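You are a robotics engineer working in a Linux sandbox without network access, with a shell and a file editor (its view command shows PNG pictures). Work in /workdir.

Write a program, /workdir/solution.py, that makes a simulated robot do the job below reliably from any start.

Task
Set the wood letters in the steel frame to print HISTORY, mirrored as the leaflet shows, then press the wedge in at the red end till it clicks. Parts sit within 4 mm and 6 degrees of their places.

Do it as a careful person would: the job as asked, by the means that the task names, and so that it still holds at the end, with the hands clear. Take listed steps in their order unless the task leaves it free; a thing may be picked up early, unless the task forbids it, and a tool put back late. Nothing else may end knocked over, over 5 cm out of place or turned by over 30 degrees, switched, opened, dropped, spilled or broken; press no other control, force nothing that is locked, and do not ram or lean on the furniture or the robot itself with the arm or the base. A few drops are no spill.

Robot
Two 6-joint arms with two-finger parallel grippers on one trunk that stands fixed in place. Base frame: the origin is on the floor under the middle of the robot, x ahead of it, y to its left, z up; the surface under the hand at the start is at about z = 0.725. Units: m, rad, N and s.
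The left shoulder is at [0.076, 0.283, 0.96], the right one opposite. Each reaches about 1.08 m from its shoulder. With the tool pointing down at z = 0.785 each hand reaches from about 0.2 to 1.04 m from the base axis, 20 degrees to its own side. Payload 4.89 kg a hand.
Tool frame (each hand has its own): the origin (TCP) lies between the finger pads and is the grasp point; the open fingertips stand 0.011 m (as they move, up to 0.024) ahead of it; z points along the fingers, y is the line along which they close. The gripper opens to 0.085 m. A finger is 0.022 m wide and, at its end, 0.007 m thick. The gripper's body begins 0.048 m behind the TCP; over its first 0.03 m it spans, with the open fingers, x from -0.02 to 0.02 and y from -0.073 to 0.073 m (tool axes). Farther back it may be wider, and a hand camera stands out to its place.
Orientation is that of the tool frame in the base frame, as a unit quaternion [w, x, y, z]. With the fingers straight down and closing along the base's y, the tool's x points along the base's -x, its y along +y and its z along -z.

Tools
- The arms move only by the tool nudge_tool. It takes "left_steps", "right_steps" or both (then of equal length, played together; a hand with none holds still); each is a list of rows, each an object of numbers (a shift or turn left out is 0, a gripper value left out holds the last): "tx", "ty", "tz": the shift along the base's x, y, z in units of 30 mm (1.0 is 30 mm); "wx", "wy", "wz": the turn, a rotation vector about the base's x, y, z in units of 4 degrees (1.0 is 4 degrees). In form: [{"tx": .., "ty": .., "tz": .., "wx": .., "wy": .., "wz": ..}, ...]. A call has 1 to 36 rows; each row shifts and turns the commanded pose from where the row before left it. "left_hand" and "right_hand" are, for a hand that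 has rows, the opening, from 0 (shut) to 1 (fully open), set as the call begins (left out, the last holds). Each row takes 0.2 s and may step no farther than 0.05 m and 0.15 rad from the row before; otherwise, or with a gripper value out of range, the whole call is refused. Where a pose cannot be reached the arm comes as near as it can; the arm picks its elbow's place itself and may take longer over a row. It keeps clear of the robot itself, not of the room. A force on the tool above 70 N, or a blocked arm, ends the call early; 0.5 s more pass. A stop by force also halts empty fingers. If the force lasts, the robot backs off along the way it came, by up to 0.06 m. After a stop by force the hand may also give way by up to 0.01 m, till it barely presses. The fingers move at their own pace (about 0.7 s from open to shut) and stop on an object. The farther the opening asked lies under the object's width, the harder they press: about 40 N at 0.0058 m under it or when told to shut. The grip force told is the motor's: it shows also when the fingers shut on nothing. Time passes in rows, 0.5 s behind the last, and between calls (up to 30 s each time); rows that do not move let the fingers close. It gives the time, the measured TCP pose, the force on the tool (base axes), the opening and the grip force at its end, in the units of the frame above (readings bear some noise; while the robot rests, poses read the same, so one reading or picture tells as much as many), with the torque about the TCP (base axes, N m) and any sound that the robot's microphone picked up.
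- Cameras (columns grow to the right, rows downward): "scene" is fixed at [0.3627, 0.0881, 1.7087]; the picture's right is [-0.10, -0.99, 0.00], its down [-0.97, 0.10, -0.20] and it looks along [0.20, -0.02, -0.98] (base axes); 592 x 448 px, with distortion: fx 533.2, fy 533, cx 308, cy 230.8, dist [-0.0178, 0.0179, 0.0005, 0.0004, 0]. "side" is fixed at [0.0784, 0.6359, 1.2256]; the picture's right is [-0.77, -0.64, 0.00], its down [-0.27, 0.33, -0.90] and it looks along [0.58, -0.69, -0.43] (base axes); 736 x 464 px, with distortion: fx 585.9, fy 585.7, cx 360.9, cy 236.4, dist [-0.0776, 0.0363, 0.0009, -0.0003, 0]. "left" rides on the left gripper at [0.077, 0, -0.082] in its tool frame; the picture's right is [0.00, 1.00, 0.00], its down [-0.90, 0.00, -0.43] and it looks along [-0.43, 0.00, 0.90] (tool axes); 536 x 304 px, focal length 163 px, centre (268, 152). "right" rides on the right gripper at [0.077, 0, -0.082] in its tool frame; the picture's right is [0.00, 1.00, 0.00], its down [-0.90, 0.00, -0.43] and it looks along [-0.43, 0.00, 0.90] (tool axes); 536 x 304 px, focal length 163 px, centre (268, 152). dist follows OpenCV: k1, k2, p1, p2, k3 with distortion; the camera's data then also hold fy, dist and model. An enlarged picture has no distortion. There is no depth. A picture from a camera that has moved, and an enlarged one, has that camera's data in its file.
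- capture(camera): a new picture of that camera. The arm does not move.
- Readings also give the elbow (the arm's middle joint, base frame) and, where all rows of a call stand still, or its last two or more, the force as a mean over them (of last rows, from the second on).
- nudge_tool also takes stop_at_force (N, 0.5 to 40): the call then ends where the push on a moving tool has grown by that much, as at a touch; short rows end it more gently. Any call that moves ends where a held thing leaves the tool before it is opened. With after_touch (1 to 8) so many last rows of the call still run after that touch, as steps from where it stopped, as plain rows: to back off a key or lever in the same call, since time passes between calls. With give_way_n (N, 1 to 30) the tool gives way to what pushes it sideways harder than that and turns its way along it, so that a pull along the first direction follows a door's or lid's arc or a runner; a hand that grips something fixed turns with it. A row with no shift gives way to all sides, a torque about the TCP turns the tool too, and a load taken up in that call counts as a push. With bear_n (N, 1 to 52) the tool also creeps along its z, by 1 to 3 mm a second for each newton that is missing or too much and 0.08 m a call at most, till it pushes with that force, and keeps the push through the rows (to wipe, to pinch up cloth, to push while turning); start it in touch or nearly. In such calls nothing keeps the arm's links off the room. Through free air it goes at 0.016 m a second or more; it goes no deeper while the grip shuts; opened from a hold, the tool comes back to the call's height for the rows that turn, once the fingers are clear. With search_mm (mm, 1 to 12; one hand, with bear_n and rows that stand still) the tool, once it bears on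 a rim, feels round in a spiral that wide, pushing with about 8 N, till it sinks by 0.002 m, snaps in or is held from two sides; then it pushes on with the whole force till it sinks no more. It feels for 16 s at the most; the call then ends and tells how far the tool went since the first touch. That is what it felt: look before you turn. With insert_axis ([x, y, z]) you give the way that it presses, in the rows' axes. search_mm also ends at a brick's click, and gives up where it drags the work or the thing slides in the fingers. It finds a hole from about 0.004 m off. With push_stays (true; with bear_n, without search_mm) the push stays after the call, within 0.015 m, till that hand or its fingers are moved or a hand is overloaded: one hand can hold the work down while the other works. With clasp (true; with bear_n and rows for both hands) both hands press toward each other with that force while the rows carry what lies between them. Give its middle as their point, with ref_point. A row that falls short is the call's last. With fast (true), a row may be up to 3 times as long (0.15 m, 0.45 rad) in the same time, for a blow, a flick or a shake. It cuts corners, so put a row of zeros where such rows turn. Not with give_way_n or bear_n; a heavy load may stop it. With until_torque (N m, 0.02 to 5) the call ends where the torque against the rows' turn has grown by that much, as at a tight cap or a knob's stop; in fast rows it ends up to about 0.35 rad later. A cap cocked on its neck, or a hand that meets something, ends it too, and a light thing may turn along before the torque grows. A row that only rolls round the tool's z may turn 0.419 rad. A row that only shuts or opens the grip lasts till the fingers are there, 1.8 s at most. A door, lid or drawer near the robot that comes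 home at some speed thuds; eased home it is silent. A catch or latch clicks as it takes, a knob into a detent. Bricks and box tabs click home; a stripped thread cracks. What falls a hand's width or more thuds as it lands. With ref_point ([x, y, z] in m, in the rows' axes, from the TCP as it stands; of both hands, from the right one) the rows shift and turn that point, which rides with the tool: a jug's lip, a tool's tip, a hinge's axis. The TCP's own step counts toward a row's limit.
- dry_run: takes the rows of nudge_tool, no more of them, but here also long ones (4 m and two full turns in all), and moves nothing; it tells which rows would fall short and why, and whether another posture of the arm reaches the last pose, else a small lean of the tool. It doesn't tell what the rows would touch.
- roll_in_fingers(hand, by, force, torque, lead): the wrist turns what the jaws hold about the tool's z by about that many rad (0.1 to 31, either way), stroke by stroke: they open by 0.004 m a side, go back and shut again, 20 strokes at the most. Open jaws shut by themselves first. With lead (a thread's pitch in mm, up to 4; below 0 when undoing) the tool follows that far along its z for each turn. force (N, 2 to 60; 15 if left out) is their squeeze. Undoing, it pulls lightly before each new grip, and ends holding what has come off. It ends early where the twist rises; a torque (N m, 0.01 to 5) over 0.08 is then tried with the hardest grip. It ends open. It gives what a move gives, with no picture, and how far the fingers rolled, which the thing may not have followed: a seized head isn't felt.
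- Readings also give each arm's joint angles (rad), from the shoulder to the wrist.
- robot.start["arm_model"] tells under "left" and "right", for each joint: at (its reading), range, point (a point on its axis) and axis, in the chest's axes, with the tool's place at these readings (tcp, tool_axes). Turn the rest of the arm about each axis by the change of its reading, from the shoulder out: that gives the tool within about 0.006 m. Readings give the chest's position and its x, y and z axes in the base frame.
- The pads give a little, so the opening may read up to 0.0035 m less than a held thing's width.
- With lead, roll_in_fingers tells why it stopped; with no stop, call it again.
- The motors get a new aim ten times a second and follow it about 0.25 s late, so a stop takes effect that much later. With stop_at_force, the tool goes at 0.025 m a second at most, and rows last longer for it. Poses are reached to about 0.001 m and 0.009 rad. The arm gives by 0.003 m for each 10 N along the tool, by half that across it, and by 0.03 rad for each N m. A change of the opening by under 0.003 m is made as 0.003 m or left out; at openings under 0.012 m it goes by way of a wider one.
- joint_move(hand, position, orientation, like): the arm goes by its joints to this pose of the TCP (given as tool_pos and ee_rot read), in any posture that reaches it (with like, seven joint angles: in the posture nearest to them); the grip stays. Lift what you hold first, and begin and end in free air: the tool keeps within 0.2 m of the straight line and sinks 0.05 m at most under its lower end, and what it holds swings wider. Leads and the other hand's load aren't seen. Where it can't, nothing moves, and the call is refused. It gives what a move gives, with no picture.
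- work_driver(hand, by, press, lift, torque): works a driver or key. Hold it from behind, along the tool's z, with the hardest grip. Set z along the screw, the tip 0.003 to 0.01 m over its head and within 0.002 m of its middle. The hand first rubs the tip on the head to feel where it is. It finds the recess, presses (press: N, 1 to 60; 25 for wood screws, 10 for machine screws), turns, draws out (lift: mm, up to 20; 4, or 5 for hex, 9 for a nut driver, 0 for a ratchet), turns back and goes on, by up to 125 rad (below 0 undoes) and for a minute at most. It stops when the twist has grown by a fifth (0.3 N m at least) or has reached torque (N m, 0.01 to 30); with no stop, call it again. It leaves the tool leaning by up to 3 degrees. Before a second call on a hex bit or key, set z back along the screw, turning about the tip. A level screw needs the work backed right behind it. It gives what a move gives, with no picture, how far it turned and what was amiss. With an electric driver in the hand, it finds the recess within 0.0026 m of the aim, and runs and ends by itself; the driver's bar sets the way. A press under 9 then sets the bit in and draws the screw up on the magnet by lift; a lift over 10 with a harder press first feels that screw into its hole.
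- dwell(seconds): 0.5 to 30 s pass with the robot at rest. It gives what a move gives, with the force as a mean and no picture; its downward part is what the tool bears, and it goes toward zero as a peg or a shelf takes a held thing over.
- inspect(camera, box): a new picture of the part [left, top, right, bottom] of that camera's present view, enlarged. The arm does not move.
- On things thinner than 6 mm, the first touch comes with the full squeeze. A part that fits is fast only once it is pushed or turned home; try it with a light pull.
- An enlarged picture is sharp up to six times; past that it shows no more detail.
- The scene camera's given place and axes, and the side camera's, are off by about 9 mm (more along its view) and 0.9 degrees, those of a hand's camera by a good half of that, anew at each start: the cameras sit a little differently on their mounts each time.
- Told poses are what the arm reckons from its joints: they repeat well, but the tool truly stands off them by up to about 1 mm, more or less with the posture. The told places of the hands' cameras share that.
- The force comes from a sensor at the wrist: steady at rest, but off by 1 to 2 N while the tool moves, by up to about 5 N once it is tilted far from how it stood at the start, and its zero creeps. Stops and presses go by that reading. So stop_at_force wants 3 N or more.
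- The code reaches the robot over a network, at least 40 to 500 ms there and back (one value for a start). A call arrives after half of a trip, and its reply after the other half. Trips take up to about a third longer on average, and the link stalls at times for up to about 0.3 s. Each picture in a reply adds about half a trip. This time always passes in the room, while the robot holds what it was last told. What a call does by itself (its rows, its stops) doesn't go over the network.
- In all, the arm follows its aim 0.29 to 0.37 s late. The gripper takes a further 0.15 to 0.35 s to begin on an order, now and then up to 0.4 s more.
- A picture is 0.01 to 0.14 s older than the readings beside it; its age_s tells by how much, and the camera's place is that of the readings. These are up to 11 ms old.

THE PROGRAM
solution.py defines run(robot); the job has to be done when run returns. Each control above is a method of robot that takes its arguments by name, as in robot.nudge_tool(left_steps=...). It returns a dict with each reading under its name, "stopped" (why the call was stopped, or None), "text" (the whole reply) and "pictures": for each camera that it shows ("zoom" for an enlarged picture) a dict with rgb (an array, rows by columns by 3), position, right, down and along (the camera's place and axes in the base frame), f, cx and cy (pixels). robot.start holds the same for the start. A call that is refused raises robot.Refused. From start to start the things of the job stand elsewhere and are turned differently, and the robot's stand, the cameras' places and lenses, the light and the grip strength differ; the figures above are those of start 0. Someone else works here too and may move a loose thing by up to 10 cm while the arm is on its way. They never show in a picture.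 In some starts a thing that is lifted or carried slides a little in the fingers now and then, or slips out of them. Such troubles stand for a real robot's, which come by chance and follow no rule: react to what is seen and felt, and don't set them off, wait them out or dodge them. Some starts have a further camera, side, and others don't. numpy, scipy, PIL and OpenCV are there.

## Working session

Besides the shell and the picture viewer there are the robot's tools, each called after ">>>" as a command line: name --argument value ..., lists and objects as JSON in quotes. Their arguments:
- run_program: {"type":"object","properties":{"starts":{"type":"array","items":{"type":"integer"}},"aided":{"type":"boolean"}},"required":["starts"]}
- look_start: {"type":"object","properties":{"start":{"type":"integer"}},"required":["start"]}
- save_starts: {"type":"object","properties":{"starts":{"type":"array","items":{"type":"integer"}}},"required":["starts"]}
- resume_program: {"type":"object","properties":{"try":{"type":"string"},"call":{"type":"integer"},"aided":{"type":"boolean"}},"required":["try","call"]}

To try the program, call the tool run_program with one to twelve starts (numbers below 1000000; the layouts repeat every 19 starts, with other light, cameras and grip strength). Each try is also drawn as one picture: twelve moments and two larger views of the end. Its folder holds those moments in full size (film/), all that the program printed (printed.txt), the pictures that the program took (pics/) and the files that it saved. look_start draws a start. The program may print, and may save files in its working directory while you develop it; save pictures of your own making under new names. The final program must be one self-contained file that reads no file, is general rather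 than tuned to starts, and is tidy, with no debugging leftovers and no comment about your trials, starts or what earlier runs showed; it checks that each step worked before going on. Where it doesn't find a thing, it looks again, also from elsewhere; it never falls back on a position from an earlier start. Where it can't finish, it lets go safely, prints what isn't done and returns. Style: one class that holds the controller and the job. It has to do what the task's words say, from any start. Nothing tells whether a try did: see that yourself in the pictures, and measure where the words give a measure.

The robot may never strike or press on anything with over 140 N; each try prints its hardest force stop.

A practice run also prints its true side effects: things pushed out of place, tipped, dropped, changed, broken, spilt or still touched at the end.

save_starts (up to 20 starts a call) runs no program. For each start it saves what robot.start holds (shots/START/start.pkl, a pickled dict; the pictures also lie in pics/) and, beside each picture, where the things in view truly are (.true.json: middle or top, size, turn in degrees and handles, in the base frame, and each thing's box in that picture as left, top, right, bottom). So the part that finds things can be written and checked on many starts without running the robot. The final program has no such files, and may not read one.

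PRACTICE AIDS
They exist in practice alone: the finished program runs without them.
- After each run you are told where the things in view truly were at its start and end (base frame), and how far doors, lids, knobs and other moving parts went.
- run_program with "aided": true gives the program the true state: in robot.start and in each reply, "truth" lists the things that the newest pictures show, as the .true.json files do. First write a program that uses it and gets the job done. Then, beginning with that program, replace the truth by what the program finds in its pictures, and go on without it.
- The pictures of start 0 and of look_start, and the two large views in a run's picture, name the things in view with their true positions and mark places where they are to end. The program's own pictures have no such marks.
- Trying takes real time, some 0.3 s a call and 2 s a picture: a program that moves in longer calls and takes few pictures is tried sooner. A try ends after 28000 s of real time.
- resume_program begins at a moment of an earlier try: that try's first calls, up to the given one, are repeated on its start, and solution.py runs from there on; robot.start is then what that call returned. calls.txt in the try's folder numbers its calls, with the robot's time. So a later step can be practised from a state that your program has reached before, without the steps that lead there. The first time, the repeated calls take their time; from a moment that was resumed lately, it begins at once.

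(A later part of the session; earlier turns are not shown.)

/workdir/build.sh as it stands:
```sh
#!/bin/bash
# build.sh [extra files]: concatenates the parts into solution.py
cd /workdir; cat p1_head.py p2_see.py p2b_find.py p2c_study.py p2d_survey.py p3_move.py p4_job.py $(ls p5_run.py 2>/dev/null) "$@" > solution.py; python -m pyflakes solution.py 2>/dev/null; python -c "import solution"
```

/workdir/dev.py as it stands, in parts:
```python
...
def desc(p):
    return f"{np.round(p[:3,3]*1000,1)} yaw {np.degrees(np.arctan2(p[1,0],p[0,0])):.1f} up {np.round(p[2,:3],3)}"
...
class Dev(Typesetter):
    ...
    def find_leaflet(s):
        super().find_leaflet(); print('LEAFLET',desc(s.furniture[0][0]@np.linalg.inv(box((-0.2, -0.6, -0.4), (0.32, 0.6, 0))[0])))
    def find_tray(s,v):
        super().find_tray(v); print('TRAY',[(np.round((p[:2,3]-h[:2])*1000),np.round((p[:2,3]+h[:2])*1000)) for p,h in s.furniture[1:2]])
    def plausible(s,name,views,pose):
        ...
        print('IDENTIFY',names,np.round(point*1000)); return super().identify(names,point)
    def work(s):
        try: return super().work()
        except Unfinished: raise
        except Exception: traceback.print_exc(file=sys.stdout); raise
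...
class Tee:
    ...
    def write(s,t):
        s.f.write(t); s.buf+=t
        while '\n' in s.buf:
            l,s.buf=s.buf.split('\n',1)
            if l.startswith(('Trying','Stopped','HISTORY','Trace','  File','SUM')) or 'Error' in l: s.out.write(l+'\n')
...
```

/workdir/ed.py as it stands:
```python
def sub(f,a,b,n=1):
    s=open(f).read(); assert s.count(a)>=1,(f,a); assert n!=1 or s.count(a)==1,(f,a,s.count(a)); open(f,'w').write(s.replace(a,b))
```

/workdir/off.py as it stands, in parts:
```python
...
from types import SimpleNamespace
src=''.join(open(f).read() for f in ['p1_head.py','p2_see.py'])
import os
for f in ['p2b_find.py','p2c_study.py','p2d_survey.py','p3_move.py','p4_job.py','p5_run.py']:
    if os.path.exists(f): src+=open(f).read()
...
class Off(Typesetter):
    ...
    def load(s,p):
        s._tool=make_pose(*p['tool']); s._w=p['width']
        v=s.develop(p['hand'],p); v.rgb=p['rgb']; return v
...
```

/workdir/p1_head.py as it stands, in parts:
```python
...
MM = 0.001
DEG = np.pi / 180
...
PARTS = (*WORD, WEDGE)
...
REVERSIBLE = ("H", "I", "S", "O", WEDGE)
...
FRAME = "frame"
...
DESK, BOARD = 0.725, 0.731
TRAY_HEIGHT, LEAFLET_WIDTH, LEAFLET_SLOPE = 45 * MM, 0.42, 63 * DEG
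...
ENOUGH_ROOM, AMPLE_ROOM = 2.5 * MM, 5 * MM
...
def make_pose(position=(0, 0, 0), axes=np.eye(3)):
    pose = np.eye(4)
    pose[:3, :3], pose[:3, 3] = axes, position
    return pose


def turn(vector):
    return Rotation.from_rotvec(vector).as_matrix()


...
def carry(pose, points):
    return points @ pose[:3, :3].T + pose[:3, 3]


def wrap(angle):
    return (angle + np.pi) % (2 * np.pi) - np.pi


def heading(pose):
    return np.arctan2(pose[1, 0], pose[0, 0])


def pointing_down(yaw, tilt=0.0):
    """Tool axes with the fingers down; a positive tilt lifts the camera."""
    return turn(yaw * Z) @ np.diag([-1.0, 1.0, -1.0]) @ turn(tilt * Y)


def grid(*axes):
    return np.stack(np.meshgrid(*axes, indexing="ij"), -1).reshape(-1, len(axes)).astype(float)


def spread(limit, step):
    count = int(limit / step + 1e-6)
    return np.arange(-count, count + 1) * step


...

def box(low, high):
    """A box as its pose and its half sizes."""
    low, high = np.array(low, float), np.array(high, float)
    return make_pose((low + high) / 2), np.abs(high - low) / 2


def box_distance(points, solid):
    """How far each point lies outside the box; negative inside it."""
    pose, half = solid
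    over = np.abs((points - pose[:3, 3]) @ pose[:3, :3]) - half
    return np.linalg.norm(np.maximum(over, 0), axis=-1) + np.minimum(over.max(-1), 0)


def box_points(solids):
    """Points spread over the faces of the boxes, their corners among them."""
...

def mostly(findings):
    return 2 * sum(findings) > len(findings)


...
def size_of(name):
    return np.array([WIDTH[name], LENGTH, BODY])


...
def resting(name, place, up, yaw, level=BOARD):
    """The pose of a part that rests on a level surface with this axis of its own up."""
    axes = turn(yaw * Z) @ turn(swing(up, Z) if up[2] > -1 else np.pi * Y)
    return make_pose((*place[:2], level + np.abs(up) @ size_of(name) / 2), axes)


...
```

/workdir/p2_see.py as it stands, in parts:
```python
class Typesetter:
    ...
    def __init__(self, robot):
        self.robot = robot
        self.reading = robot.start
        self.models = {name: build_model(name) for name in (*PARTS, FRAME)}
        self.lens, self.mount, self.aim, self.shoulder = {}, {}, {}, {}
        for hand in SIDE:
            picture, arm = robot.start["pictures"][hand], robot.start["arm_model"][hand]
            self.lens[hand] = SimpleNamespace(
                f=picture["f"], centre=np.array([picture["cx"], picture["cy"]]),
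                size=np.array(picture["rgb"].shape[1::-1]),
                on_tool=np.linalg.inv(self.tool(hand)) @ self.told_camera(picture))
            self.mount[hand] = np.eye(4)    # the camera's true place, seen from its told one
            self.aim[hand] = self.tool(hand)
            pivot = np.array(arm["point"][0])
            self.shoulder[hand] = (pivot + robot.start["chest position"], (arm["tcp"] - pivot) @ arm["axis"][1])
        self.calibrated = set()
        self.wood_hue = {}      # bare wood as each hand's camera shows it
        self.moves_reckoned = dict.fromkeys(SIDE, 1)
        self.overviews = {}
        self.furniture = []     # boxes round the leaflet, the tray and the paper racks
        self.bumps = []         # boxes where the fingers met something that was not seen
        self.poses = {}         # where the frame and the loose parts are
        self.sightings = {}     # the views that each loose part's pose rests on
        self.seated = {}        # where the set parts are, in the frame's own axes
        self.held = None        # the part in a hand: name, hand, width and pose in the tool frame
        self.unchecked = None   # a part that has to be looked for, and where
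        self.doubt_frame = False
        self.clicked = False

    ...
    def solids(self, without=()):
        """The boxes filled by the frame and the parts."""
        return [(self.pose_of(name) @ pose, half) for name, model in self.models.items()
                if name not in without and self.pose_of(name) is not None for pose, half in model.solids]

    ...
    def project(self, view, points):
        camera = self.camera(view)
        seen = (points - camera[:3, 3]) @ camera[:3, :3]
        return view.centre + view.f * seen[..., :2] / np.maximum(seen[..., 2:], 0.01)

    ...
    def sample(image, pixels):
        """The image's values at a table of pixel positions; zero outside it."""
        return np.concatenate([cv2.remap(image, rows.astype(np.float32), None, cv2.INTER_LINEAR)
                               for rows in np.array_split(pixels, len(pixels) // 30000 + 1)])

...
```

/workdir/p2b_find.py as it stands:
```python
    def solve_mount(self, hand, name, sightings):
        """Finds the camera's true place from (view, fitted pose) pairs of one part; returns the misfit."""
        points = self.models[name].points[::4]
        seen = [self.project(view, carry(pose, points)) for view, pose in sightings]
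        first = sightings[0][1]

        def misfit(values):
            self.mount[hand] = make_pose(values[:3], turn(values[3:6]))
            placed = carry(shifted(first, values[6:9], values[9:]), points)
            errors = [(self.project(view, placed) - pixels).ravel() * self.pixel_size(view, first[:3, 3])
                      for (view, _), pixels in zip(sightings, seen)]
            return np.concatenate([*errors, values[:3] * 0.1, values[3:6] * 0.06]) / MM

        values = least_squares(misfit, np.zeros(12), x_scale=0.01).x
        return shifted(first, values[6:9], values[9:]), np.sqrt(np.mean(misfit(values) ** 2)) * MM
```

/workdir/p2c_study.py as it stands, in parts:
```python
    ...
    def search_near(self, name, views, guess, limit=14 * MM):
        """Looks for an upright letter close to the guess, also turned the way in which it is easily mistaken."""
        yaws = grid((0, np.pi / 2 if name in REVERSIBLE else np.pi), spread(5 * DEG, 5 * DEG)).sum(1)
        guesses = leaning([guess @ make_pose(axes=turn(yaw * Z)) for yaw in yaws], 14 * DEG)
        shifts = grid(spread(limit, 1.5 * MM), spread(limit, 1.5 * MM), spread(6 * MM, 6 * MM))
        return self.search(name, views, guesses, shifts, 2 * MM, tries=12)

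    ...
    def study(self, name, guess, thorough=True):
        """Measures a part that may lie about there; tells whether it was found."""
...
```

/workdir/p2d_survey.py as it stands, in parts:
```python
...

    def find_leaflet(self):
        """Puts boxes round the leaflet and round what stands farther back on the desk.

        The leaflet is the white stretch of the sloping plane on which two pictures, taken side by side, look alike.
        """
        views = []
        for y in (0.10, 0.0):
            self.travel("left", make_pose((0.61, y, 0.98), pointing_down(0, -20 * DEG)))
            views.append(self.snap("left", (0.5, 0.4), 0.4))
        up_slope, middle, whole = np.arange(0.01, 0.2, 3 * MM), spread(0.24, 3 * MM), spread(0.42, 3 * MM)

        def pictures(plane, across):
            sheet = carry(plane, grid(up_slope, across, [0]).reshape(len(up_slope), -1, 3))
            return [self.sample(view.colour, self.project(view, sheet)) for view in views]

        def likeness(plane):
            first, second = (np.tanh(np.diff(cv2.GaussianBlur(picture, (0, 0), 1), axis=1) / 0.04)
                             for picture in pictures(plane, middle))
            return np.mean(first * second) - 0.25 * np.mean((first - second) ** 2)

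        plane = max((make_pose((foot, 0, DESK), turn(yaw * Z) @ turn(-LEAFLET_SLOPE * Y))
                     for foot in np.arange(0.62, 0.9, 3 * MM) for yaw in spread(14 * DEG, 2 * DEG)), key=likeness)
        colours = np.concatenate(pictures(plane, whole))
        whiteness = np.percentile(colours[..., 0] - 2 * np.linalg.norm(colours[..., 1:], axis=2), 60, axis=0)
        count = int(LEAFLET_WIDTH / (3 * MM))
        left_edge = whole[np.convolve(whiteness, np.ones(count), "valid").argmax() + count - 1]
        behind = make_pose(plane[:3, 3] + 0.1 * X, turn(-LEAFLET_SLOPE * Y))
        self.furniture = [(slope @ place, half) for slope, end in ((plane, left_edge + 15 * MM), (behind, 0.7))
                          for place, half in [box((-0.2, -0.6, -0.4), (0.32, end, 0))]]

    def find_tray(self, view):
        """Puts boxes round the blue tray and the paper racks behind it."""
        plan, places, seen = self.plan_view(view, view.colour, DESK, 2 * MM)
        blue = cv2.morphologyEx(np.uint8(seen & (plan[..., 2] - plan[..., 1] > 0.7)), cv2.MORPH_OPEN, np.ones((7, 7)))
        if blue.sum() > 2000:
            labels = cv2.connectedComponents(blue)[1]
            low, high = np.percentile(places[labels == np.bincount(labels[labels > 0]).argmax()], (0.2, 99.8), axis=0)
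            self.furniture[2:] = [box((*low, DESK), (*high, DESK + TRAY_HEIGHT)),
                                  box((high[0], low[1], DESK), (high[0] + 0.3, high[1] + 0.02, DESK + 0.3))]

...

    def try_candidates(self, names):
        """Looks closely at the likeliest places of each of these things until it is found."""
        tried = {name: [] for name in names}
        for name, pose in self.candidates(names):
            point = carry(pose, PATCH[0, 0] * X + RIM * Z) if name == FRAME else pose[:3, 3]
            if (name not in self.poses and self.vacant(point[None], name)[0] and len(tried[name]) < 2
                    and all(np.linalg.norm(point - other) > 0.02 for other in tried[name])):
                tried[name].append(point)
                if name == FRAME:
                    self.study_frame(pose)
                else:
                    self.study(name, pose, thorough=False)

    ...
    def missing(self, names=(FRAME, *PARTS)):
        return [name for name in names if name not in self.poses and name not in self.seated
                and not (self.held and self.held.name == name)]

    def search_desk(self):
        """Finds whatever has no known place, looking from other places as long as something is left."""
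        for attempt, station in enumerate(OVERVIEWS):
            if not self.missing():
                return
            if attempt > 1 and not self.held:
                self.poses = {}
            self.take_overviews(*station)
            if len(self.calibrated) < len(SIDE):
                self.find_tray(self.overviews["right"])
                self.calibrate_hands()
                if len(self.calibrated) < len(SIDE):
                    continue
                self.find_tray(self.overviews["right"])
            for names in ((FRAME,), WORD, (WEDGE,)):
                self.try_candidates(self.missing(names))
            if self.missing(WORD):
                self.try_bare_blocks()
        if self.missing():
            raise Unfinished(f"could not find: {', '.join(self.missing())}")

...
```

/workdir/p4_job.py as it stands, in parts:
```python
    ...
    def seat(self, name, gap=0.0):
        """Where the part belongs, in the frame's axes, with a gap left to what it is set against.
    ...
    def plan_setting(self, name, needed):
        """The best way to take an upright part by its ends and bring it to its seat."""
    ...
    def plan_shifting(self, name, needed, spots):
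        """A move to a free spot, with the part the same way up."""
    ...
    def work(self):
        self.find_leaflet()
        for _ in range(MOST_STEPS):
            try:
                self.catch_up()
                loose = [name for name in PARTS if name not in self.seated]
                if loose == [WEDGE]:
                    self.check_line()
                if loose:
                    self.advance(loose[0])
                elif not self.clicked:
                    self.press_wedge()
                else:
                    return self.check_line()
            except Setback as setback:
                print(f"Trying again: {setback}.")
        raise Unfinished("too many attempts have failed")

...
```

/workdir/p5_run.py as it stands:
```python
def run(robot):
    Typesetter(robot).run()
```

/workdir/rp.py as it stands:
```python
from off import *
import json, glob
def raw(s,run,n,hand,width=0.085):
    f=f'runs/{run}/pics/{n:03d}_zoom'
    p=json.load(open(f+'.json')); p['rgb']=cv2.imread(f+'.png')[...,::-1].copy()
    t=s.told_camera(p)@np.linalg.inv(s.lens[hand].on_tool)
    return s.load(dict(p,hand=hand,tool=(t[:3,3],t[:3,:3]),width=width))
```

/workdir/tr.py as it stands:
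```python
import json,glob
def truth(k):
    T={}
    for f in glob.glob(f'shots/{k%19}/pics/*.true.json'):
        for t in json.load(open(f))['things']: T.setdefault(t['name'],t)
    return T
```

View /tmp/a.png

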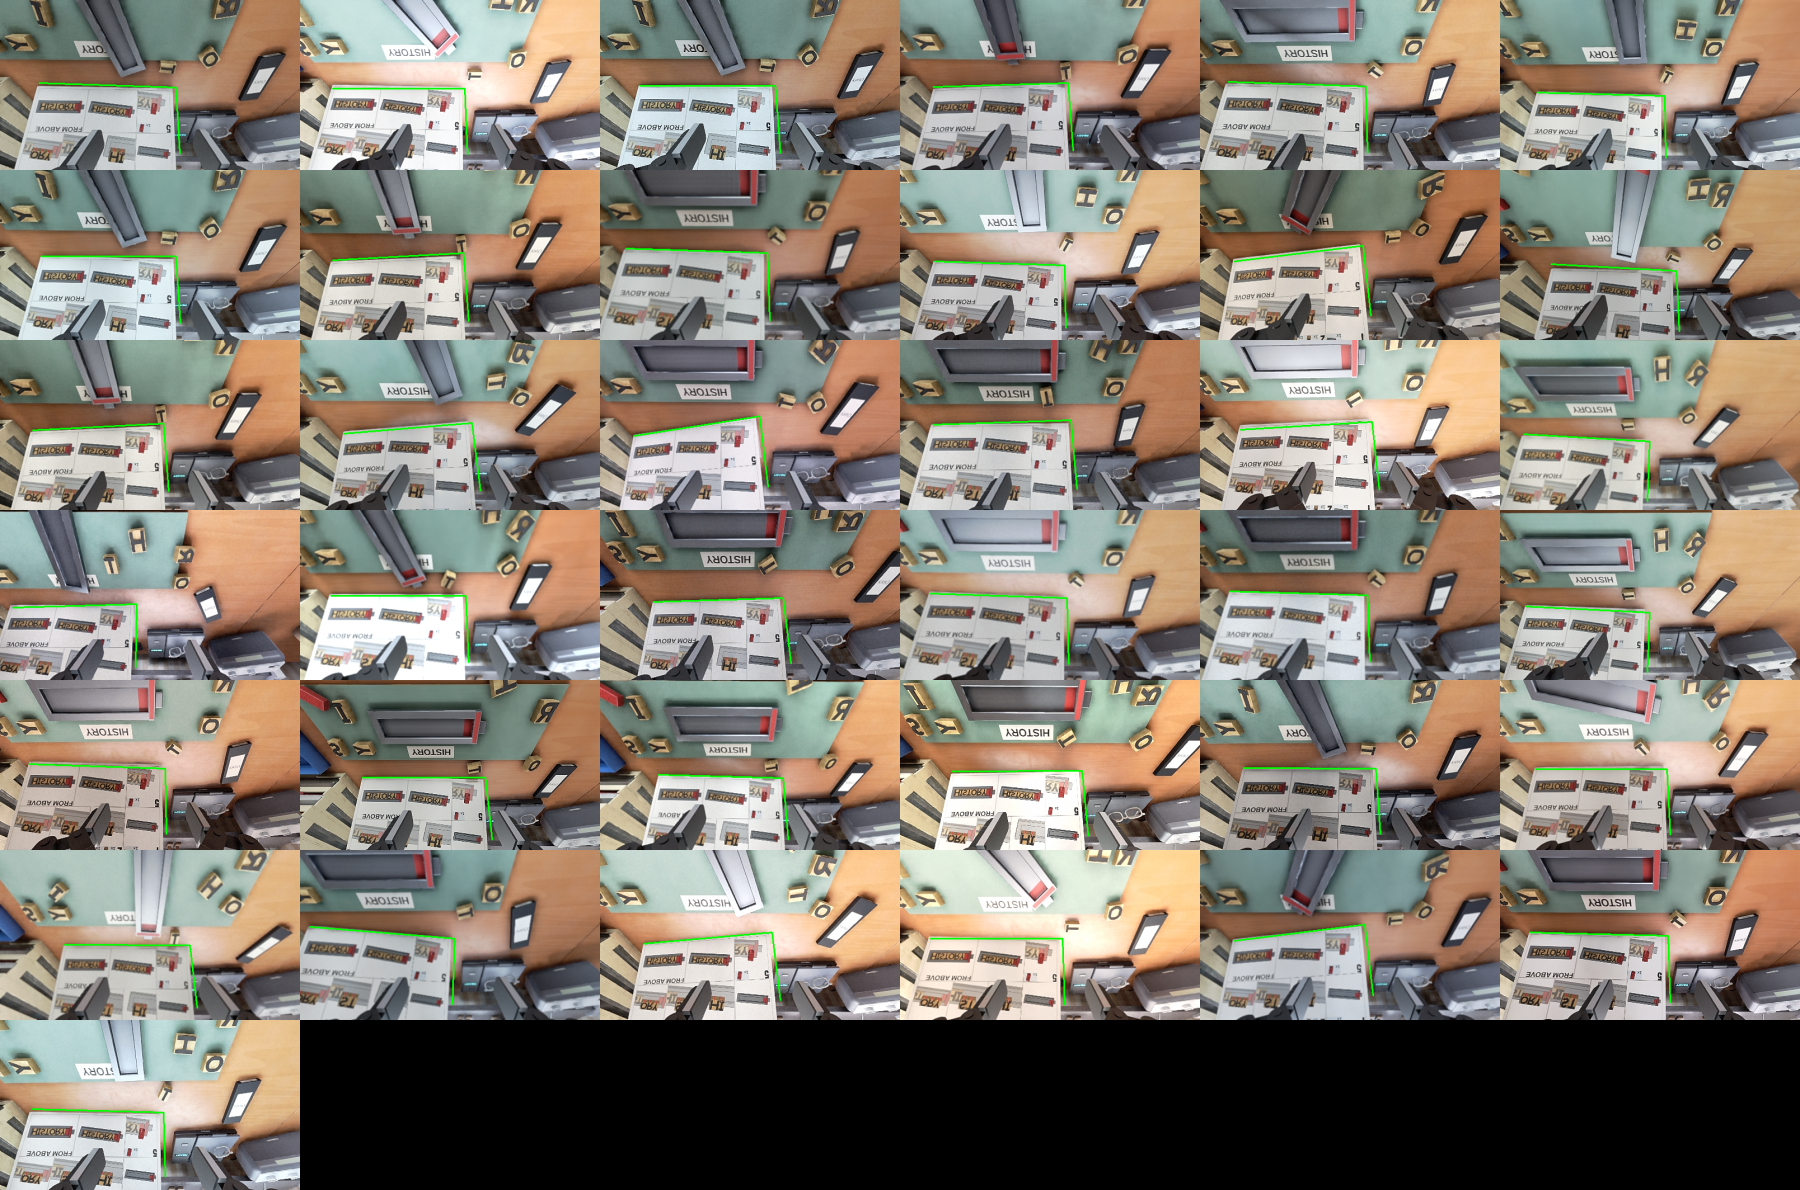

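```bash
cd /workdir && python - <<'E'
from ed import sub
sub('p2_see.py','# boxes round the leaflet, the tray and the paper racks','# boxes round the leaflet, the back of the desk, the tray and the paper racks')
sub('dev.py',"print('LEAFLET',desc(s.furniture[0][0]@np.linalg.inv(box((-0.2, -0.6, -0.4), (0.32, 0.6, 0))[0])))","p,h=s.furniture[0]; print('LEAFLET corner',desc(p@make_pose((-.06,h[1],h[2]))))")
sub('dev.py',"s.furniture[1:2]","s.furniture[2:3]")
E
cat > e7.py <<'E'
from rp import *
class R(Off):
    def travel(s,*a,**k): pass
    def snap(s,hand,*a): s.v.append(s.load(s.q.pop(0))); return s.v[-1]
rows=[]
for run,ps in pickle.load(open('leaf.pkl','rb')).items():
    if not os.path.exists(f'runs/{run}/dev.pkl'): continue
    m=[p['mount'] for p in pickle.load(open(f'runs/{run}/dev.pkl','rb'))[0] if p['hand']=='left'][-1]
    r=[]
    for mount in (np.eye(4),m):
        s=R(); s.mount['left']=mount; s.q=list(ps); s.v=[]; s.find_leaflet(); p,h=s.furniture[0]
        c=p@make_pose((-.06,h[1],h[2])); r.append((np.round(c[:2,3]*1000).tolist(),round(heading(c)/DEG)))
    rows.append((int(run.split('start')[1])%19,run,r))
for r in sorted(rows): print(*r)
E
python e7.py
```

```text
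0 034_start76 [([776.0, 228.0], 0), ([781.0, 225.0], -2)]
0 034_start95 [([778.0, 219.0], -2), ([773.0, 222.0], 0)]
1 028_start39 [([736.0, 210.0], 2), ([742.0, 204.0], 2)]
2 012_start21 [([731.0, 186.0], -2), ([747.0, 192.0], -4)]
2 016_start40 [([725.0, 183.0], 0), ([725.0, 183.0], 0)]
2 017_start59 [([728.0, 183.0], 0), ([738.0, 189.0], -2)]
6 027_start25 [([713.0, 170.0], 6), ([707.0, 167.0], 6)]
7 012_start26 [([737.0, 150.0], 0), ([736.0, 150.0], -2)]
8 018_start46 [([690.0, 140.0], 8), ([681.0, 140.0], 8)]
9 027_start28 [([690.0, 130.0], 10), ([692.0, 136.0], 10)]
10 027_start29 [([704.0, 168.0], 2), ([710.0, 168.0], 0)]
11 016_start49 [([713.0, 159.0], 2), ([713.0, 159.0], 2)]
11 017_start68 [([715.0, 144.0], 4), ([715.0, 150.0], 4)]
11 020_start68 [([715.0, 144.0], 4), ([715.0, 147.0], 4)]
12 027_start31 [([710.0, 171.0], 4), ([698.0, 165.0], 4)]
13 020_start51 [([790.0, 198.0], -4), ([799.0, 198.0], -4)]
14 028_start33 [([792.0, 99.0], -4), ([785.0, 96.0], -2)]
14 033_start52 [([801.0, 99.0], -4), ([785.0, 96.0], -2)]
15 028_start34 [([759.0, 57.0], 2), ([764.0, 63.0], 0)]
16 028_start35 [([725.0, 150.0], 0), ([722.0, 153.0], 0)]
17 016_start55 [([727.0, 150.0], -2), ([727.0, 150.0], -2)]
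17 017_start74 [([715.0, 156.0], -2), ([721.0, 156.0], -2)]
17 029_start112 [([733.0, 156.0], -2), ([727.0, 156.0], -2)]
17 029_start131 [([724.0, 156.0], -2), ([724.0, 156.0], -2)]
17 034_start150 [([736.0, 150.0], -2), ([719.0, 150.0], 0)]
18 016_start56 [([769.0, 150.0], -2), ([769.0, 150.0], -2)]
18 017_start75 [([763.0, 153.0], -2), ([765.0, 150.0], -4)]
```

```bash
cd /workdir && python - <<'E'
import re
s=open('p2d_survey.py').read()
a=s.index('    def find_leaflet(self):'); b=s.index('    def find_tray(self, view):')
s=s[:a]+'''    def look_ahead(self):
        """Takes two pictures of the back of the desk, side by side."""
        for y in (0.10, 0.0):
            self.travel("left", make_pose((0.61, y, 0.98), pointing_down(0, -20 * DEG)))
            self.views_ahead.append(self.snap("left", (0.5, 0.4), 0.4))

    def find_leaflet(self):
        """Puts boxes round the leaflet and round whatever stands farther back on the desk."""
        up_slope, middle, whole = np.arange(0.01, 0.2, 3 * MM), spread(0.24, 3 * MM), spread(0.42, 3 * MM)

        def plane(foot, yaw):
            return make_pose((foot, 0, DESK), turn(yaw * Z) @ turn(-LEAFLET_SLOPE * Y))

        def pictures(stand, up, across):
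            sheet = carry(plane(*stand), grid(up, across, [0]).reshape(len(up), -1, 3))
            return np.array([self.sample(view.colour, self.project(view, sheet)) for view in self.views_ahead])

        def likeness(stand):
            first, second = (np.tanh(np.diff(cv2.GaussianBlur(picture, (0, 0), 1), axis=1) / 0.04)
                             for picture in pictures(stand, up_slope, middle))
            return np.mean(first * second) - 0.25 * np.mean((first - second) ** 2)

        def contrast_at_foot(stand):
            return np.tanh(np.diff(whiteness(pictures(stand, (-4 * MM, 4 * MM), middle)), axis=1) / 0.5).mean()

        # The two pictures look alike on the leaflet's plane, which meets the desk where the white begins.
        stand = max(grid(np.arange(0.62, 0.9, 3 * MM), spread(14 * DEG, 2 * DEG)), key=likeness)
        stand = max(stand + grid(spread(20 * MM, MM), spread(5 * DEG, 0.5 * DEG)), key=contrast_at_foot)
        white = np.percentile(whiteness(pictures(stand, up_slope, whole)), 60, axis=(0, 1))
        left_end = max(whole[whole > 0], key=lambda y: white[(whole <= y) & (whole > y - LEAFLET_WIDTH)].mean())
        self.furniture[:2] = [box((-0.2, -0.6, -0.4), (0.32, left_end + 15 * MM, 0), plane(*stand)),
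                              box((-0.2, -0.6, -0.4), (0.32, 0.7, 0), plane(stand[0] + 0.1, 0))]

'''+s[b:]
open('p2d_survey.py','w').write(s)
from ed import sub
sub('p1_head.py','''def box(low, high):
    """A box as its pose and its half sizes."""
    low, high = np.array(low, float), np.array(high, float)
    return make_pose((low + high) / 2), np.abs(high - low) / 2
''','''def box(low, high, origin=np.eye(4)):
    """A box as its pose and its half sizes."""
    low, high = np.array(low, float), np.array(high, float)
    return origin @ make_pose((low + high) / 2), np.abs(high - low) / 2
''')
sub('p1_head.py','''def mostly(findings):''','''def whiteness(colours):
    return colours[..., 0] - 2 * np.linalg.norm(colours[..., 1:], axis=-1)


def mostly(findings):''')
sub('p2_see.py','''        self.overviews = {}
''','''        self.views_ahead, self.overviews = [], {}
''')
sub('p2d_survey.py','''                    continue
                self.find_tray(self.overviews["right"])
''','''                    continue
                self.find_leaflet()
                self.find_tray(self.overviews["right"])
''')
sub('p5_run.py','''        self.find_leaflet()
''','''        self.look_ahead()
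        self.find_leaflet()
''')
E
cat > e7.py <<'E'
from rp import *
from tr import truth
rows=[]
for run,ps in pickle.load(open('leaf.pkl','rb')).items():
    mounts=[np.eye(4)]
    if os.path.exists(f'runs/{run}/dev.pkl'):
        mounts.append([p['mount'] for p in pickle.load(open(f'runs/{run}/dev.pkl','rb'))[0] if p['hand']=='left'][-1])
    r=[]
    for mount in mounts:
        s=Off(); s.mount['left']=mount; s.views_ahead=[s.load(p) for p in ps]; s.find_leaflet(); p,h=s.furniture[0]
        c=p@make_pose((-.06,h[1]-.015,h[2])); r.append((np.round(c[:2,3]*1000).tolist(),round(heading(c)/DEG,1)))
    k=int(run.split('start')[1])%19; T=truth(k).get('wood type leaflet')
    tc=T and (np.round((T['centre']+turn((T['yaw']+90)*DEG*Z)@[-.0965,.21,0])[:2]*1000).tolist(),T['yaw']+90)
    rows.append((k,run,[(a,float(b)) for a,b in r],tc))
for r in sorted(rows): print(*r)
E
python e7.py
```

```text
0 034_start76 [([784.0, 216.0], -1.5), ([777.0, 210.0], -1.5)] None
0 034_start95 [([774.0, 204.0], -1.5), ([775.0, 213.0], -1.5)] None
1 028_start39 [([736.0, 195.0], 1.5), ([737.0, 189.0], 2.0)] None
1 035_start1901 [([745.0, 189.0], 1.5)] None
2 012_start21 [([734.0, 168.0], -1.0), ([737.0, 171.0], -1.5)] None
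2 016_start40 [([726.0, 171.0], -1.0), ([726.0, 171.0], -1.0)] None
2 017_start59 [([735.0, 171.0], -1.5), ([736.0, 171.0], -1.5)] None
2 035_start1902 [([740.0, 174.0], -0.5)] None
3 035_start1903 [([723.0, 147.0], 1.0)] None
4 035_start1904 [([772.0, 228.0], -1.0)] ([776.0, 228.0], -1.0)
5 035_start1905 [([732.0, 104.0], -6.5)] None
6 027_start25 [([707.0, 158.0], 5.5), ([710.0, 155.0], 5.5)] ([709.0, 155.0], 6.0)
6 036_start1906 [([716.0, 158.0], 5.5)] ([709.0, 155.0], 6.0)
7 012_start26 [([729.0, 144.0], -1.0), ([732.0, 135.0], -1.5)] None
7 036_start1907 [([737.0, 129.0], -1.5)] None
8 018_start46 [([683.0, 128.0], 7.5), ([687.0, 128.0], 6.5)] None
8 036_start1908 [([689.0, 134.0], 6.5)] None
9 027_start28 [([692.0, 119.0], 9.0), ([692.0, 121.0], 9.5)] None
10 027_start29 [([713.0, 156.0], 0.0), ([707.0, 156.0], 0.0)] ([708.0, 156.0], 0.0)
11 016_start49 [([717.0, 144.0], 2.0), ([717.0, 144.0], 2.0)] ([719.0, 139.0], 3.0)
11 017_start68 [([725.0, 132.0], 2.5), ([719.0, 138.0], 3.0)] ([719.0, 139.0], 3.0)
11 020_start68 [([725.0, 132.0], 2.5), ([720.0, 138.0], 2.5)] ([719.0, 139.0], 3.0)
12 027_start31 [([698.0, 168.0], 3.0), ([701.0, 153.0], 3.5)] None
13 020_start51 [([789.0, 177.0], -2.0), ([792.0, 177.0], -2.0)] ([789.0, 178.0], -1.0)
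14 028_start33 [([783.0, 84.0], -3.0), ([788.0, 87.0], -3.5)] None
14 033_start52 [([783.0, 93.0], -3.5), ([788.0, 84.0], -3.0)] None
15 028_start34 [([762.0, 45.0], 0.0), ([760.0, 48.0], 0.5)] None
16 028_start35 [([719.0, 138.0], -0.5), ([720.0, 141.0], -1.0)] None
17 016_start55 [([726.0, 135.0], -1.5), ([726.0, 135.0], -1.5)] None
17 017_start74 [([716.0, 141.0], -2.5), ([720.0, 141.0], -2.0)] None
17 029_start112 [([727.0, 144.0], -2.5), ([724.0, 141.0], -2.0)] None
17 029_start131 [([724.0, 144.0], -2.5), ([723.0, 144.0], -2.5)] None
17 034_start150 [([719.0, 141.0], -1.5), ([724.0, 138.0], -2.0)] None
17 036_start1917 [([726.0, 147.0], -2.5)] None
18 016_start56 [([762.0, 135.0], -2.0), ([762.0, 135.0], -2.0)] ([756.0, 134.0], -2.0)
18 017_start75 [([757.0, 138.0], -1.5), ([756.0, 132.0], -2.5)] ([756.0, 134.0], -2.0)
18 036_start1918 [([756.0, 129.0], -1.0)] ([756.0, 134.0], -2.0)Traceback (most recent call last):
  File "<stdin>", line 63, in <module>
  File "/workdir/ed.py", line 2, in sub
    s=open(f).read(); assert s.count(a)>=1,(f,a); assert n!=1 or s.count(a)==1,(f,a,s.count(a)); open(f,'w').write(s.replace(a,b))
                             ^^^^^^^^^^^^^
AssertionError: ('p5_run.py', '        self.find_leaflet()\n')
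```

```bash
cd /workdir && grep -n "find_leaflet" p*.py dev.py fault*.py; python - <<'E'
from ed import sub
import glob
f=[f for f in glob.glob('p[345]*.py') if 'def work' in open(f).read()][0]
sub(f,'''        self.find_leaflet()
''','''        self.look_ahead()
        self.find_leaflet()
''')
sub('p2c_study.py','''        """Looks for an upright letter close to the guess, also turned the way in which it is easily mistaken."""
        yaws = grid((0, np.pi / 2 if name in REVERSIBLE else np.pi), spread(5 * DEG, 5 * DEG)).sum(1)
''','''        """Looks for an upright letter close to the guess, also turned the ways in which it is easily mistaken."""
        mistaken = range(0, 180, 15) if name == "O" else (0, 90) if name in REVERSIBLE else (0, 180)
        yaws = grid(mistaken, (-5, 0, 5)).sum(1) * DEG
''')
sub('p2d_survey.py','''    def try_candidates(self, names):''','''    def try_candidates(self, names, thorough):''')
sub('p2d_survey.py','''self.study(name, pose, thorough=False)''','''self.study(name, pose, thorough)''')
sub('p2d_survey.py','''self.try_candidates(self.missing(names))''','''self.try_candidates(self.missing(names), thorough=attempt > 0)''')
E
cat > e8.py <<'E'
from rp import *
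run='036_start1908'
s=Off(); s.mount=pickle.load(open('/tmp/m1908.pkl','rb'))
for n,yaws in ((62,(142.5,127.5,97.5,30)),(110,(97.5,105,0,20))):
    v=raw(s,run,n,'left')
    for yaw in yaws:
        t=time.time(); p,sc=s.search_near('O',[v],resting('O',(.635,.288),Z,yaw*DEG)); print(n,yaw,round(sc,2),desc(p),round(time.time()-t,1))
# every logged close search of an O, repeated from a wrong turn
for f in sorted(glob.glob('runs/0[23]*/dev.pkl')):
    pics,log,_=pickle.load(open(f,'rb'))
    for name,vs,pose,score,mounts in log:
        if name=='O' and len(vs)==1 and score>.6 and pics[vs[0]]['width']>.08:
            s.mount=mounts; v=s.load(pics[vs[0]]); g=resting('O',pose[:3,3]+[.004,-.003,0],Z,heading(pose)+np.random.rand()*3)
            p,sc=s.search_near('O',[v],g); print(f[5:-8],round(score,2),round(sc,2),round(wrap(2*(heading(p)-heading(pose)))/2/DEG,1),end=' | '); break
E
python e8.py
```

```text
p2d_survey.py:9:    def find_leaflet(self):
p2d_survey.py:135:                self.find_leaflet()
p4_job.py:373:        self.find_leaflet()
dev.py:50:    def find_leaflet(s):
dev.py:51:        super().find_leaflet(); p,h=s.furniture[0]; print('LEAFLET corner',desc(p@make_pose((-.06,h[1],h[2]))))
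62 142.5 0.8 [636.7 284.5 739. ] yaw 156.3 up [-0.095  0.197  0.976] 0.6
62 127.5 0.8 [636.7 284.5 739. ] yaw 156.3 up [-0.095  0.197  0.976] 0.7
62 97.5 0.8 [636.7 284.5 739. ] yaw 156.3 up [-0.095  0.197  0.976] 0.6
62 30 0.8 [636.7 284.5 739. ] yaw 156.3 up [-0.095  0.197  0.976] 0.7
110 97.5 0.8 [636.6 284.5 738.8] yaw 156.3 up [-0.094  0.196  0.976] 0.7
110 105 0.8 [636.6 284.5 738.8] yaw 156.3 up [-0.094  0.196  0.976] 0.7
110 0 0.8 [636.6 284.5 738.8] yaw 156.3 up [-0.094  0.196  0.976] 0.7
110 20 0.8 [636.6 284.5 738.8] yaw 156.3 up [-0.094  0.196  0.976] 0.8
020_start51 0.8 0.8 0.0 | 020_start68 0.82 0.82 -0.0 | 027_start25 0.83 0.83 0.0 | 027_start28 0.82 0.82 -0.0 | 027_start29 0.86 0.86 -0.0 | 027_start31 0.8 0.8 -0.0 | 028_start33 0.78 0.78 -0.0 | 028_start34 0.85 0.85 0.0 | 028_start35 0.78 0.78 0.0 | 028_start39 0.84 0.84 -0.0 | 029_start112 0.8 0.8 -0.0 | 029_start131 0.81 0.81 -0.0 | 033_start52 0.8 0.8 0.0 | 034_start150 0.83 0.83 -0.1 | 034_start76 0.85 0.85 -0.0 | 034_start95 0.83 0.83 -0.0 | 
```

```bash
cd /workdir; cat > e9.py <<'E'
from rp import *
from tr import truth
from multiprocessing import Pool
import sys
cv2.setNumThreads(1)
leaf=pickle.load(open('leaf.pkl','rb'))
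runs={}
for run in leaf:
    if os.path.exists(f'runs/{run}/dev.pkl') and run[:3] not in ('016',): runs[int(run.split('start')[1])%19]=run
def job(run):
    pics,log,furn=pickle.load(open(f'runs/{run}/dev.pkl','rb'))
    full=next((p for p in pics if len(p['poses'])==9),None)
    if full is None: return []
    s=Off(); s.mount['left']=[p['mount'] for p in pics if p['hand']=='left'][-1]
    s.views_ahead=[s.load(p) for p in leaf[run]]; s.find_leaflet(); s.furniture[2:]=furn[-2:]
    rng=np.random.default_rng(len(pics)); out=[]
    for k,name in enumerate(PARTS):
        for _ in range(12):
            s.poses={n:p for n,p in full['poses'].items() if n==FRAME or n in PARTS[k:]}; s.seated={}
            for n in PARTS[:k]: s.seated[n]=s.seat(n)
            a,r=rng.uniform(0,2*np.pi),rng.uniform(.03,.1); old=s.poses[name]
            new=resting(name,old[:2,3]+r*np.array([np.cos(a),np.sin(a)]),Z,heading(old)+rng.uniform(-.3,.3),DESK+.003)
            pts=box_points([(new,size_of(name)/2)])
            if min(box_distance(pts,b).min() for b in s.solids((name,))+s.furniture)<.01: continue
            s.poses[name]=new; res='none'
            spots=[np.array([.4,y,BOARD]) for y in (np.sign(new[1,3])*.2,np.sign(new[1,3])*.15)]
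            for needed in (ENOUGH_ROOM,.5*MM):
                if s.plan_setting(name,needed): res='set'; break
                if s.plan_shifting(name,needed,spots): res='shift'; break
            if res=='none':
                keep=s.poses; s.poses={n:keep[n] for n in (FRAME,name)}
                if s.plan_setting(name,.5*MM) or s.plan_shifting(name,.5*MM,spots): res='crowd'
            gaps=[round(box_distance(pts,b).min()*1000) for b in s.furniture]
            out.append((res,run,name,np.round(new[:2,3]*1000).tolist(),round(heading(new)/DEG),gaps))
    return out
if __name__=='__main__':
    R=sum(Pool(4).map(job,list(runs.values())),[])
    from collections import Counter
    print(Counter(r[0] for r in R))
    for r in R:
        if r[0]=='none': print(*r)
E
nproc; time OMP_NUM_THREADS=1 OPENBLAS_NUM_THREADS=1 python e9.py
```

```text
2
Counter({'set': 917, 'shift': 62, 'none': 3})
none 017_start59 S [625.0, -317.0] 92 [71, 167, 10, 32]
none 028_start35 S [680.0, -277.0] 90 [13, 106, 49, 29]
none 028_start35 S [679.0, -268.0] 86 [13, 107, 58, 36]
real	1m55.152s
user	3m46.823s
sys	0m0.556s
```

```bash
cd /workdir && ./build.sh dev.py && awk 'length>120' p*.py | wc -l && grep -n "look_ahead\|find_leaflet\|furniture\[" solution.py
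```

```text
0
741:    def look_ahead(self):
747:    def find_leaflet(self):
771:        self.furniture[:2] = [box((-0.2, -0.6, -0.4), (0.32, left_end + 15 * MM, 0), plane(*stand)),
781:            self.furniture[2:] = [box((*low, DESK), (*high, DESK + TRAY_HEIGHT)),
873:                self.find_leaflet()
1378:        self.look_ahead()
1379:        self.find_leaflet()
1471:    def find_leaflet(s):
1472:        super().find_leaflet(); p,h=s.furniture[0]; print('LEAFLET corner',desc(p@make_pose((-.06,h[1],h[2]))))
1474:        super().find_tray(v); print('TRAY',[(np.round((p[:2,3]-h[:2])*1000),np.round((p[:2,3]+h[:2])*1000)) for p,h in s.furniture[2:3]])
```

>>> run_program --starts '[1908,1909,1911,1913]'

```text
start 1908: the program ran to its end; ended at 466 s after 227 calls; force stops 0; side effects: none; picture: runs/037_start1908/film.png
truly, at the start (base frame, m): steel type frame middle [0.535, 0.032, 0.738], turned 144.0 degrees; wood letter h middle [0.47, 0.18, 0.742], turned 135.0 degrees; wood letter i middle [0.521, -0.199, 0.743], turned -81.0 degrees; wood letter s middle [0.6, -0.25, 0.743], turned -95.0 degrees; wood letter t middle [0.661, 0.22, 0.737], turned -173.0 degrees; wood letter o middle [0.636, 0.285, 0.742], turned -24.0 degrees; wood letter r middle [0.549, 0.268, 0.743], turned -158.0 degrees; wood letter y middle [0.602, -0.182, 0.743], turned 180.0 degrees; red locking wedge middle [0.535, -0.29, 0.739], turned -147.0 degrees; pocket diary middle [0.686, 0.427, 0.733], turned -81.0 degrees; blue folder middle [0.865, -0.439, 0.986], turned -89.0 degrees; stack of papers middle [0.865, -0.436, 0.973], turned -90.0 degrees; folded glasses middle [0.93, 0.355, 0.787], turned -60.0 degrees; black folder middle [0.867, -0.434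, 0.96], turned -90.0 degrees; stack of papers middle [0.865, -0.436, 0.947], turned -91.0 degrees; radio tuning dial middle [0.947, 0.537, 0.873], turned to 35.0 degrees (shut 0.0, open 280.0)
truly, at the end (base frame, m): steel type frame middle [0.536, 0.032, 0.738], turned 144.0 degrees; wood letter h middle [0.456, 0.091, 0.747], turned 144.0 degrees; wood letter i middle [0.476, 0.076, 0.747], turned -36.0 degrees; wood letter s middle [0.493, 0.064, 0.747], turned -36.0 degrees; wood letter t middle [0.513, 0.049, 0.747], turned 144.0 degrees; wood letter o middle [0.537, 0.031, 0.747], turned -36.0 degrees; wood letter r middle [0.563, 0.012, 0.747], turned 144.0 degrees; wood letter y middle [0.587, -0.005, 0.747], turned 143.0 degrees; red locking wedge middle [0.607, -0.02, 0.745], turned -36.0 degrees; in tray middle [0.57, -0.462, 0.747], turned -90.0 degrees; computer mouse middle [0.415, 0.745, 0.746], turned -40.0 degrees; mouse mat middle [0.4, 0.735, 0.726], turned -58.0 degrees; pocket diary middle [0.686, 0.427, 0.733], turned -81.0 degrees
truly, parts that move: radio tuning dial turns from 0 (shut) to 280 (open) degrees: 35 at the start, 35 to 35 on the way, 35 at the end; disc player play key slides from 0 (shut) to 2 (open) mm: -0 at the start, -0 to -0 on the way, -0 at the end; radio aerial turns from 0 (shut) to 115 (open) degrees: -0 at the start, -0 to -0 on the way, -0 at the end; radio volume dial turns from 0 (shut) to 240 (open) degrees: 0 at the start, 0 to 0 on the way, 0 at the end; disc player lid turns from 0 (shut) to 75 (open) degrees: -0 at the start, -0 to -0 on the way, -0 at the end
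HISTORY is set and the wedge has clicked home.
SUM cpu 70

start 1909: the program ran to its end; ended at 519 s after 227 calls; force stops 0; side effects: none; picture: runs/037_start1909/film.png
truly, at the start (base frame, m): steel type frame middle [0.552, 0.0, 0.738], turned -90.0 degrees; wood letter h middle [0.465, 0.131, 0.741], turned -95.0 degrees; wood letter i middle [0.481, -0.156, 0.743], turned 41.0 degrees; wood letter s middle [0.6, -0.25, 0.743], turned -95.0 degrees; wood letter t middle [0.637, 0.196, 0.743], turned 168.0 degrees; wood letter o middle [0.641, 0.276, 0.743], turned -49.0 degrees; wood letter r middle [0.534, 0.244, 0.743], turned -31.0 degrees; wood letter y middle [0.602, -0.182, 0.743], turned 180.0 degrees; red locking wedge middle [0.54, -0.237, 0.741], turned -135.0 degrees; pocket diary middle [0.673, 0.372, 0.733], turned -97.0 degrees; disc player play key middle [0.881, 0.235, 0.765], slid to -0.0 (shut 0.0, open 0.002); wood type board middle [0.56, 0.0, 0.728], turned -90.0 degrees; in tray middle [0.57, -0.462, 0.747], turned -90.0 degrees; folded glasses middle [0.93, 0.355, 0.787], turned -60.0 degrees; wood type leaflet middle [0.822, -0.068, 0.858], turned -80.0 degrees; disc player lid middle [0.933, 0.355, 0.76], turned to -0.0 degrees (shut 0.0, open 75.0)
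truly, at the end (base frame, m): steel type frame middle [0.552, 0.0, 0.738], turned -90.0 degrees; wood letter h middle [0.552, -0.099, 0.747], turned 90.0 degrees; wood letter i middle [0.552, -0.074, 0.747], turned -90.0 degrees; wood letter s middle [0.552, -0.053, 0.747], turned -90.0 degrees; wood letter t middle [0.552, -0.028, 0.747], turned -90.0 degrees; wood letter o middle [0.552, 0.002, 0.747], turned -90.0 degrees; wood letter r middle [0.552, 0.034, 0.747], turned -90.0 degrees; wood letter y middle [0.552, 0.063, 0.747], turned -90.0 degrees; red locking wedge middle [0.552, 0.089, 0.745], turned 91.0 degrees; in tray middle [0.57, -0.462, 0.747], turned -90.0 degrees; computer mouse middle [0.415, 0.745, 0.746], turned -40.0 degrees; mouse mat middle [0.4, 0.735, 0.726], turned -58.0 degrees; pocket diary middle [0.673, 0.372, 0.733], turned -97.0 degrees
truly, parts that move: disc player play key slides from 0 (shut) to 2 (open) mm: -0 at the start, -0 to -0 on the way, -0 at the end; disc player lid turns from 0 (shut) to 75 (open) degrees: -0 at the start, -0 to -0 on the way, -0 at the end; radio volume dial turns from 0 (shut) to 240 (open) degrees: 0 at the start, 0 to 0 on the way, 0 at the end
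HISTORY is set and the wedge has clicked home.
SUM cpu 122

start 1911: the program ran to its end; ended at 390 s after 196 calls; force stops 0; side effects: none; picture: runs/037_start1911/film.png
truly, at the start (base frame, m): steel type frame middle [0.524, -0.012, 0.738], turned -176.0 degrees; wood letter h middle [0.498, 0.18, 0.743], turned -88.0 degrees; wood letter i middle [0.468, -0.152, 0.741], turned -98.0 degrees; wood letter s middle [0.6, -0.25, 0.743], turned -95.0 degrees; wood letter t middle [0.673, 0.137, 0.737], turned 102.0 degrees; wood letter o middle [0.626, 0.278, 0.743], turned 19.0 degrees; wood letter r middle [0.518, 0.247, 0.743], turned 90.0 degrees; wood letter y middle [0.602, -0.182, 0.743], turned 180.0 degrees; red locking wedge middle [0.544, -0.235, 0.741], turned -146.0 degrees; wood type leaflet middle [0.826, -0.066, 0.858], turned -87.0 degrees; wood type board middle [0.56, 0.0, 0.728], turned -90.0 degrees; blue folder middle [0.865, -0.439, 0.986], turned -89.0 degrees; stack of papers middle [0.865, -0.436, 0.973], turned -90.0 degrees; black folder middle [0.867, -0.434, 0.96], turned -90.0 degrees; stack of papers middle [0.865, -0.436, 0.947], turned -91.0 degrees; black folder middle [0.865, -0.435, 0.933], turned -91.0 degrees
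truly, at the end (base frame, m): steel type frame middle [0.524, -0.012, 0.738], turned -176.0 degrees; wood letter h middle [0.425, -0.018, 0.747], turned -176.0 degrees; wood letter i middle [0.45, -0.016, 0.747], turned -176.0 degrees; wood letter s middle [0.471, -0.015, 0.747], turned 4.0 degrees; wood letter t middle [0.496, -0.013, 0.747], turned -176.0 degrees; wood letter o middle [0.526, -0.012, 0.747], turned -176.0 degrees; wood letter r middle [0.558, -0.009, 0.747], turned -176.0 degrees; wood letter y middle [0.587, -0.008, 0.747], turned -176.0 degrees; red locking wedge middle [0.613, -0.006, 0.745], turned 3.0 degrees; in tray middle [0.57, -0.462, 0.747], turned -90.0 degrees; computer mouse middle [0.415, 0.745, 0.746], turned -40.0 degrees; mouse mat middle [0.4, 0.735, 0.726], turned -58.0 degrees; pocket diary middle [0.691, 0.358, 0.733], turned -89.0 degrees
truly, parts that move: disc player play key slides from 0 (shut) to 2 (open) mm: -0 at the start, -0 to -0 on the way, -0 at the end; disc player lid turns from 0 (shut) to 75 (open) degrees: -0 at the start, -0 to -0 on the way, -0 at the end
HISTORY is set and the wedge has clicked home.
SUM cpu 38

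start 1913: the program ran to its end; ended at 504 s after 246 calls; force stops 0; side effects: none; picture: runs/037_start1913/film.png
truly, at the start (base frame, m): steel type frame middle [0.607, 0.054, 0.738], turned -16.0 degrees; wood letter h middle [0.558, 0.195, 0.743], turned -176.0 degrees; wood letter i middle [0.516, -0.133, 0.741], turned 64.0 degrees; wood letter s middle [0.65, -0.25, 0.743], turned -95.0 degrees; wood letter t middle [0.729, 0.172, 0.737], turned 156.0 degrees; wood letter o middle [0.675, 0.272, 0.743], turned -33.0 degrees; wood letter r middle [0.568, 0.247, 0.743], turned 90.0 degrees; wood letter y middle [0.652, -0.182, 0.743], turned 180.0 degrees; red locking wedge middle [0.586, -0.238, 0.741], turned -173.0 degrees; pocket diary middle [0.776, 0.373, 0.733], turned -93.0 degrees; wood type board middle [0.61, 0.0, 0.728], turned -90.0 degrees; in tray middle [0.62, -0.462, 0.747], turned -90.0 degrees; disc player play key middle [0.931, 0.235, 0.765], slid to -0.0 (shut 0.0, open 0.002); wood type leaflet middle [0.882, -0.034, 0.858], turned -91.0 degrees; folded glasses middle [0.98, 0.355, 0.787], turned -60.0 degrees; stack of papers middle [0.915, -0.436, 0.973], turned -90.0 degrees
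truly, at the end (base frame, m): steel type frame middle [0.608, 0.054, 0.738], turned -16.0 degrees; wood letter h middle [0.703, 0.026, 0.747], turned -16.0 degrees; wood letter i middle [0.679, 0.033, 0.747], turned -16.0 degrees; wood letter s middle [0.659, 0.039, 0.747], turned 164.0 degrees; wood letter t middle [0.635, 0.046, 0.747], turned -16.0 degrees; wood letter o middle [0.606, 0.055, 0.747], turned -16.0 degrees; wood letter r middle [0.575, 0.064, 0.747], turned -16.0 degrees; wood letter y middle [0.547, 0.072, 0.747], turned -16.0 degrees; red locking wedge middle [0.522, 0.079, 0.745], turned 164.0 degrees; in tray middle [0.62, -0.462, 0.747], turned -90.0 degrees; mouse mat middle [0.45, 0.735, 0.726], turned -58.0 degrees; computer mouse middle [0.465, 0.745, 0.746], turned -40.0 degrees; pocket diary middle [0.776, 0.373, 0.733], turned -93.0 degrees
truly, parts that move: disc player play key slides from 0 (shut) to 2 (open) mm: -0 at the start, -0 to -0 on the way, -0 at the end; disc player lid turns from 0 (shut) to 75 (open) degrees: -0 at the start, -0 to -0 on the way, -0 at the end
Trying again: the fingers did not get hold of T.
HISTORY is set and the wedge has clicked home.
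SUM cpu 109
```

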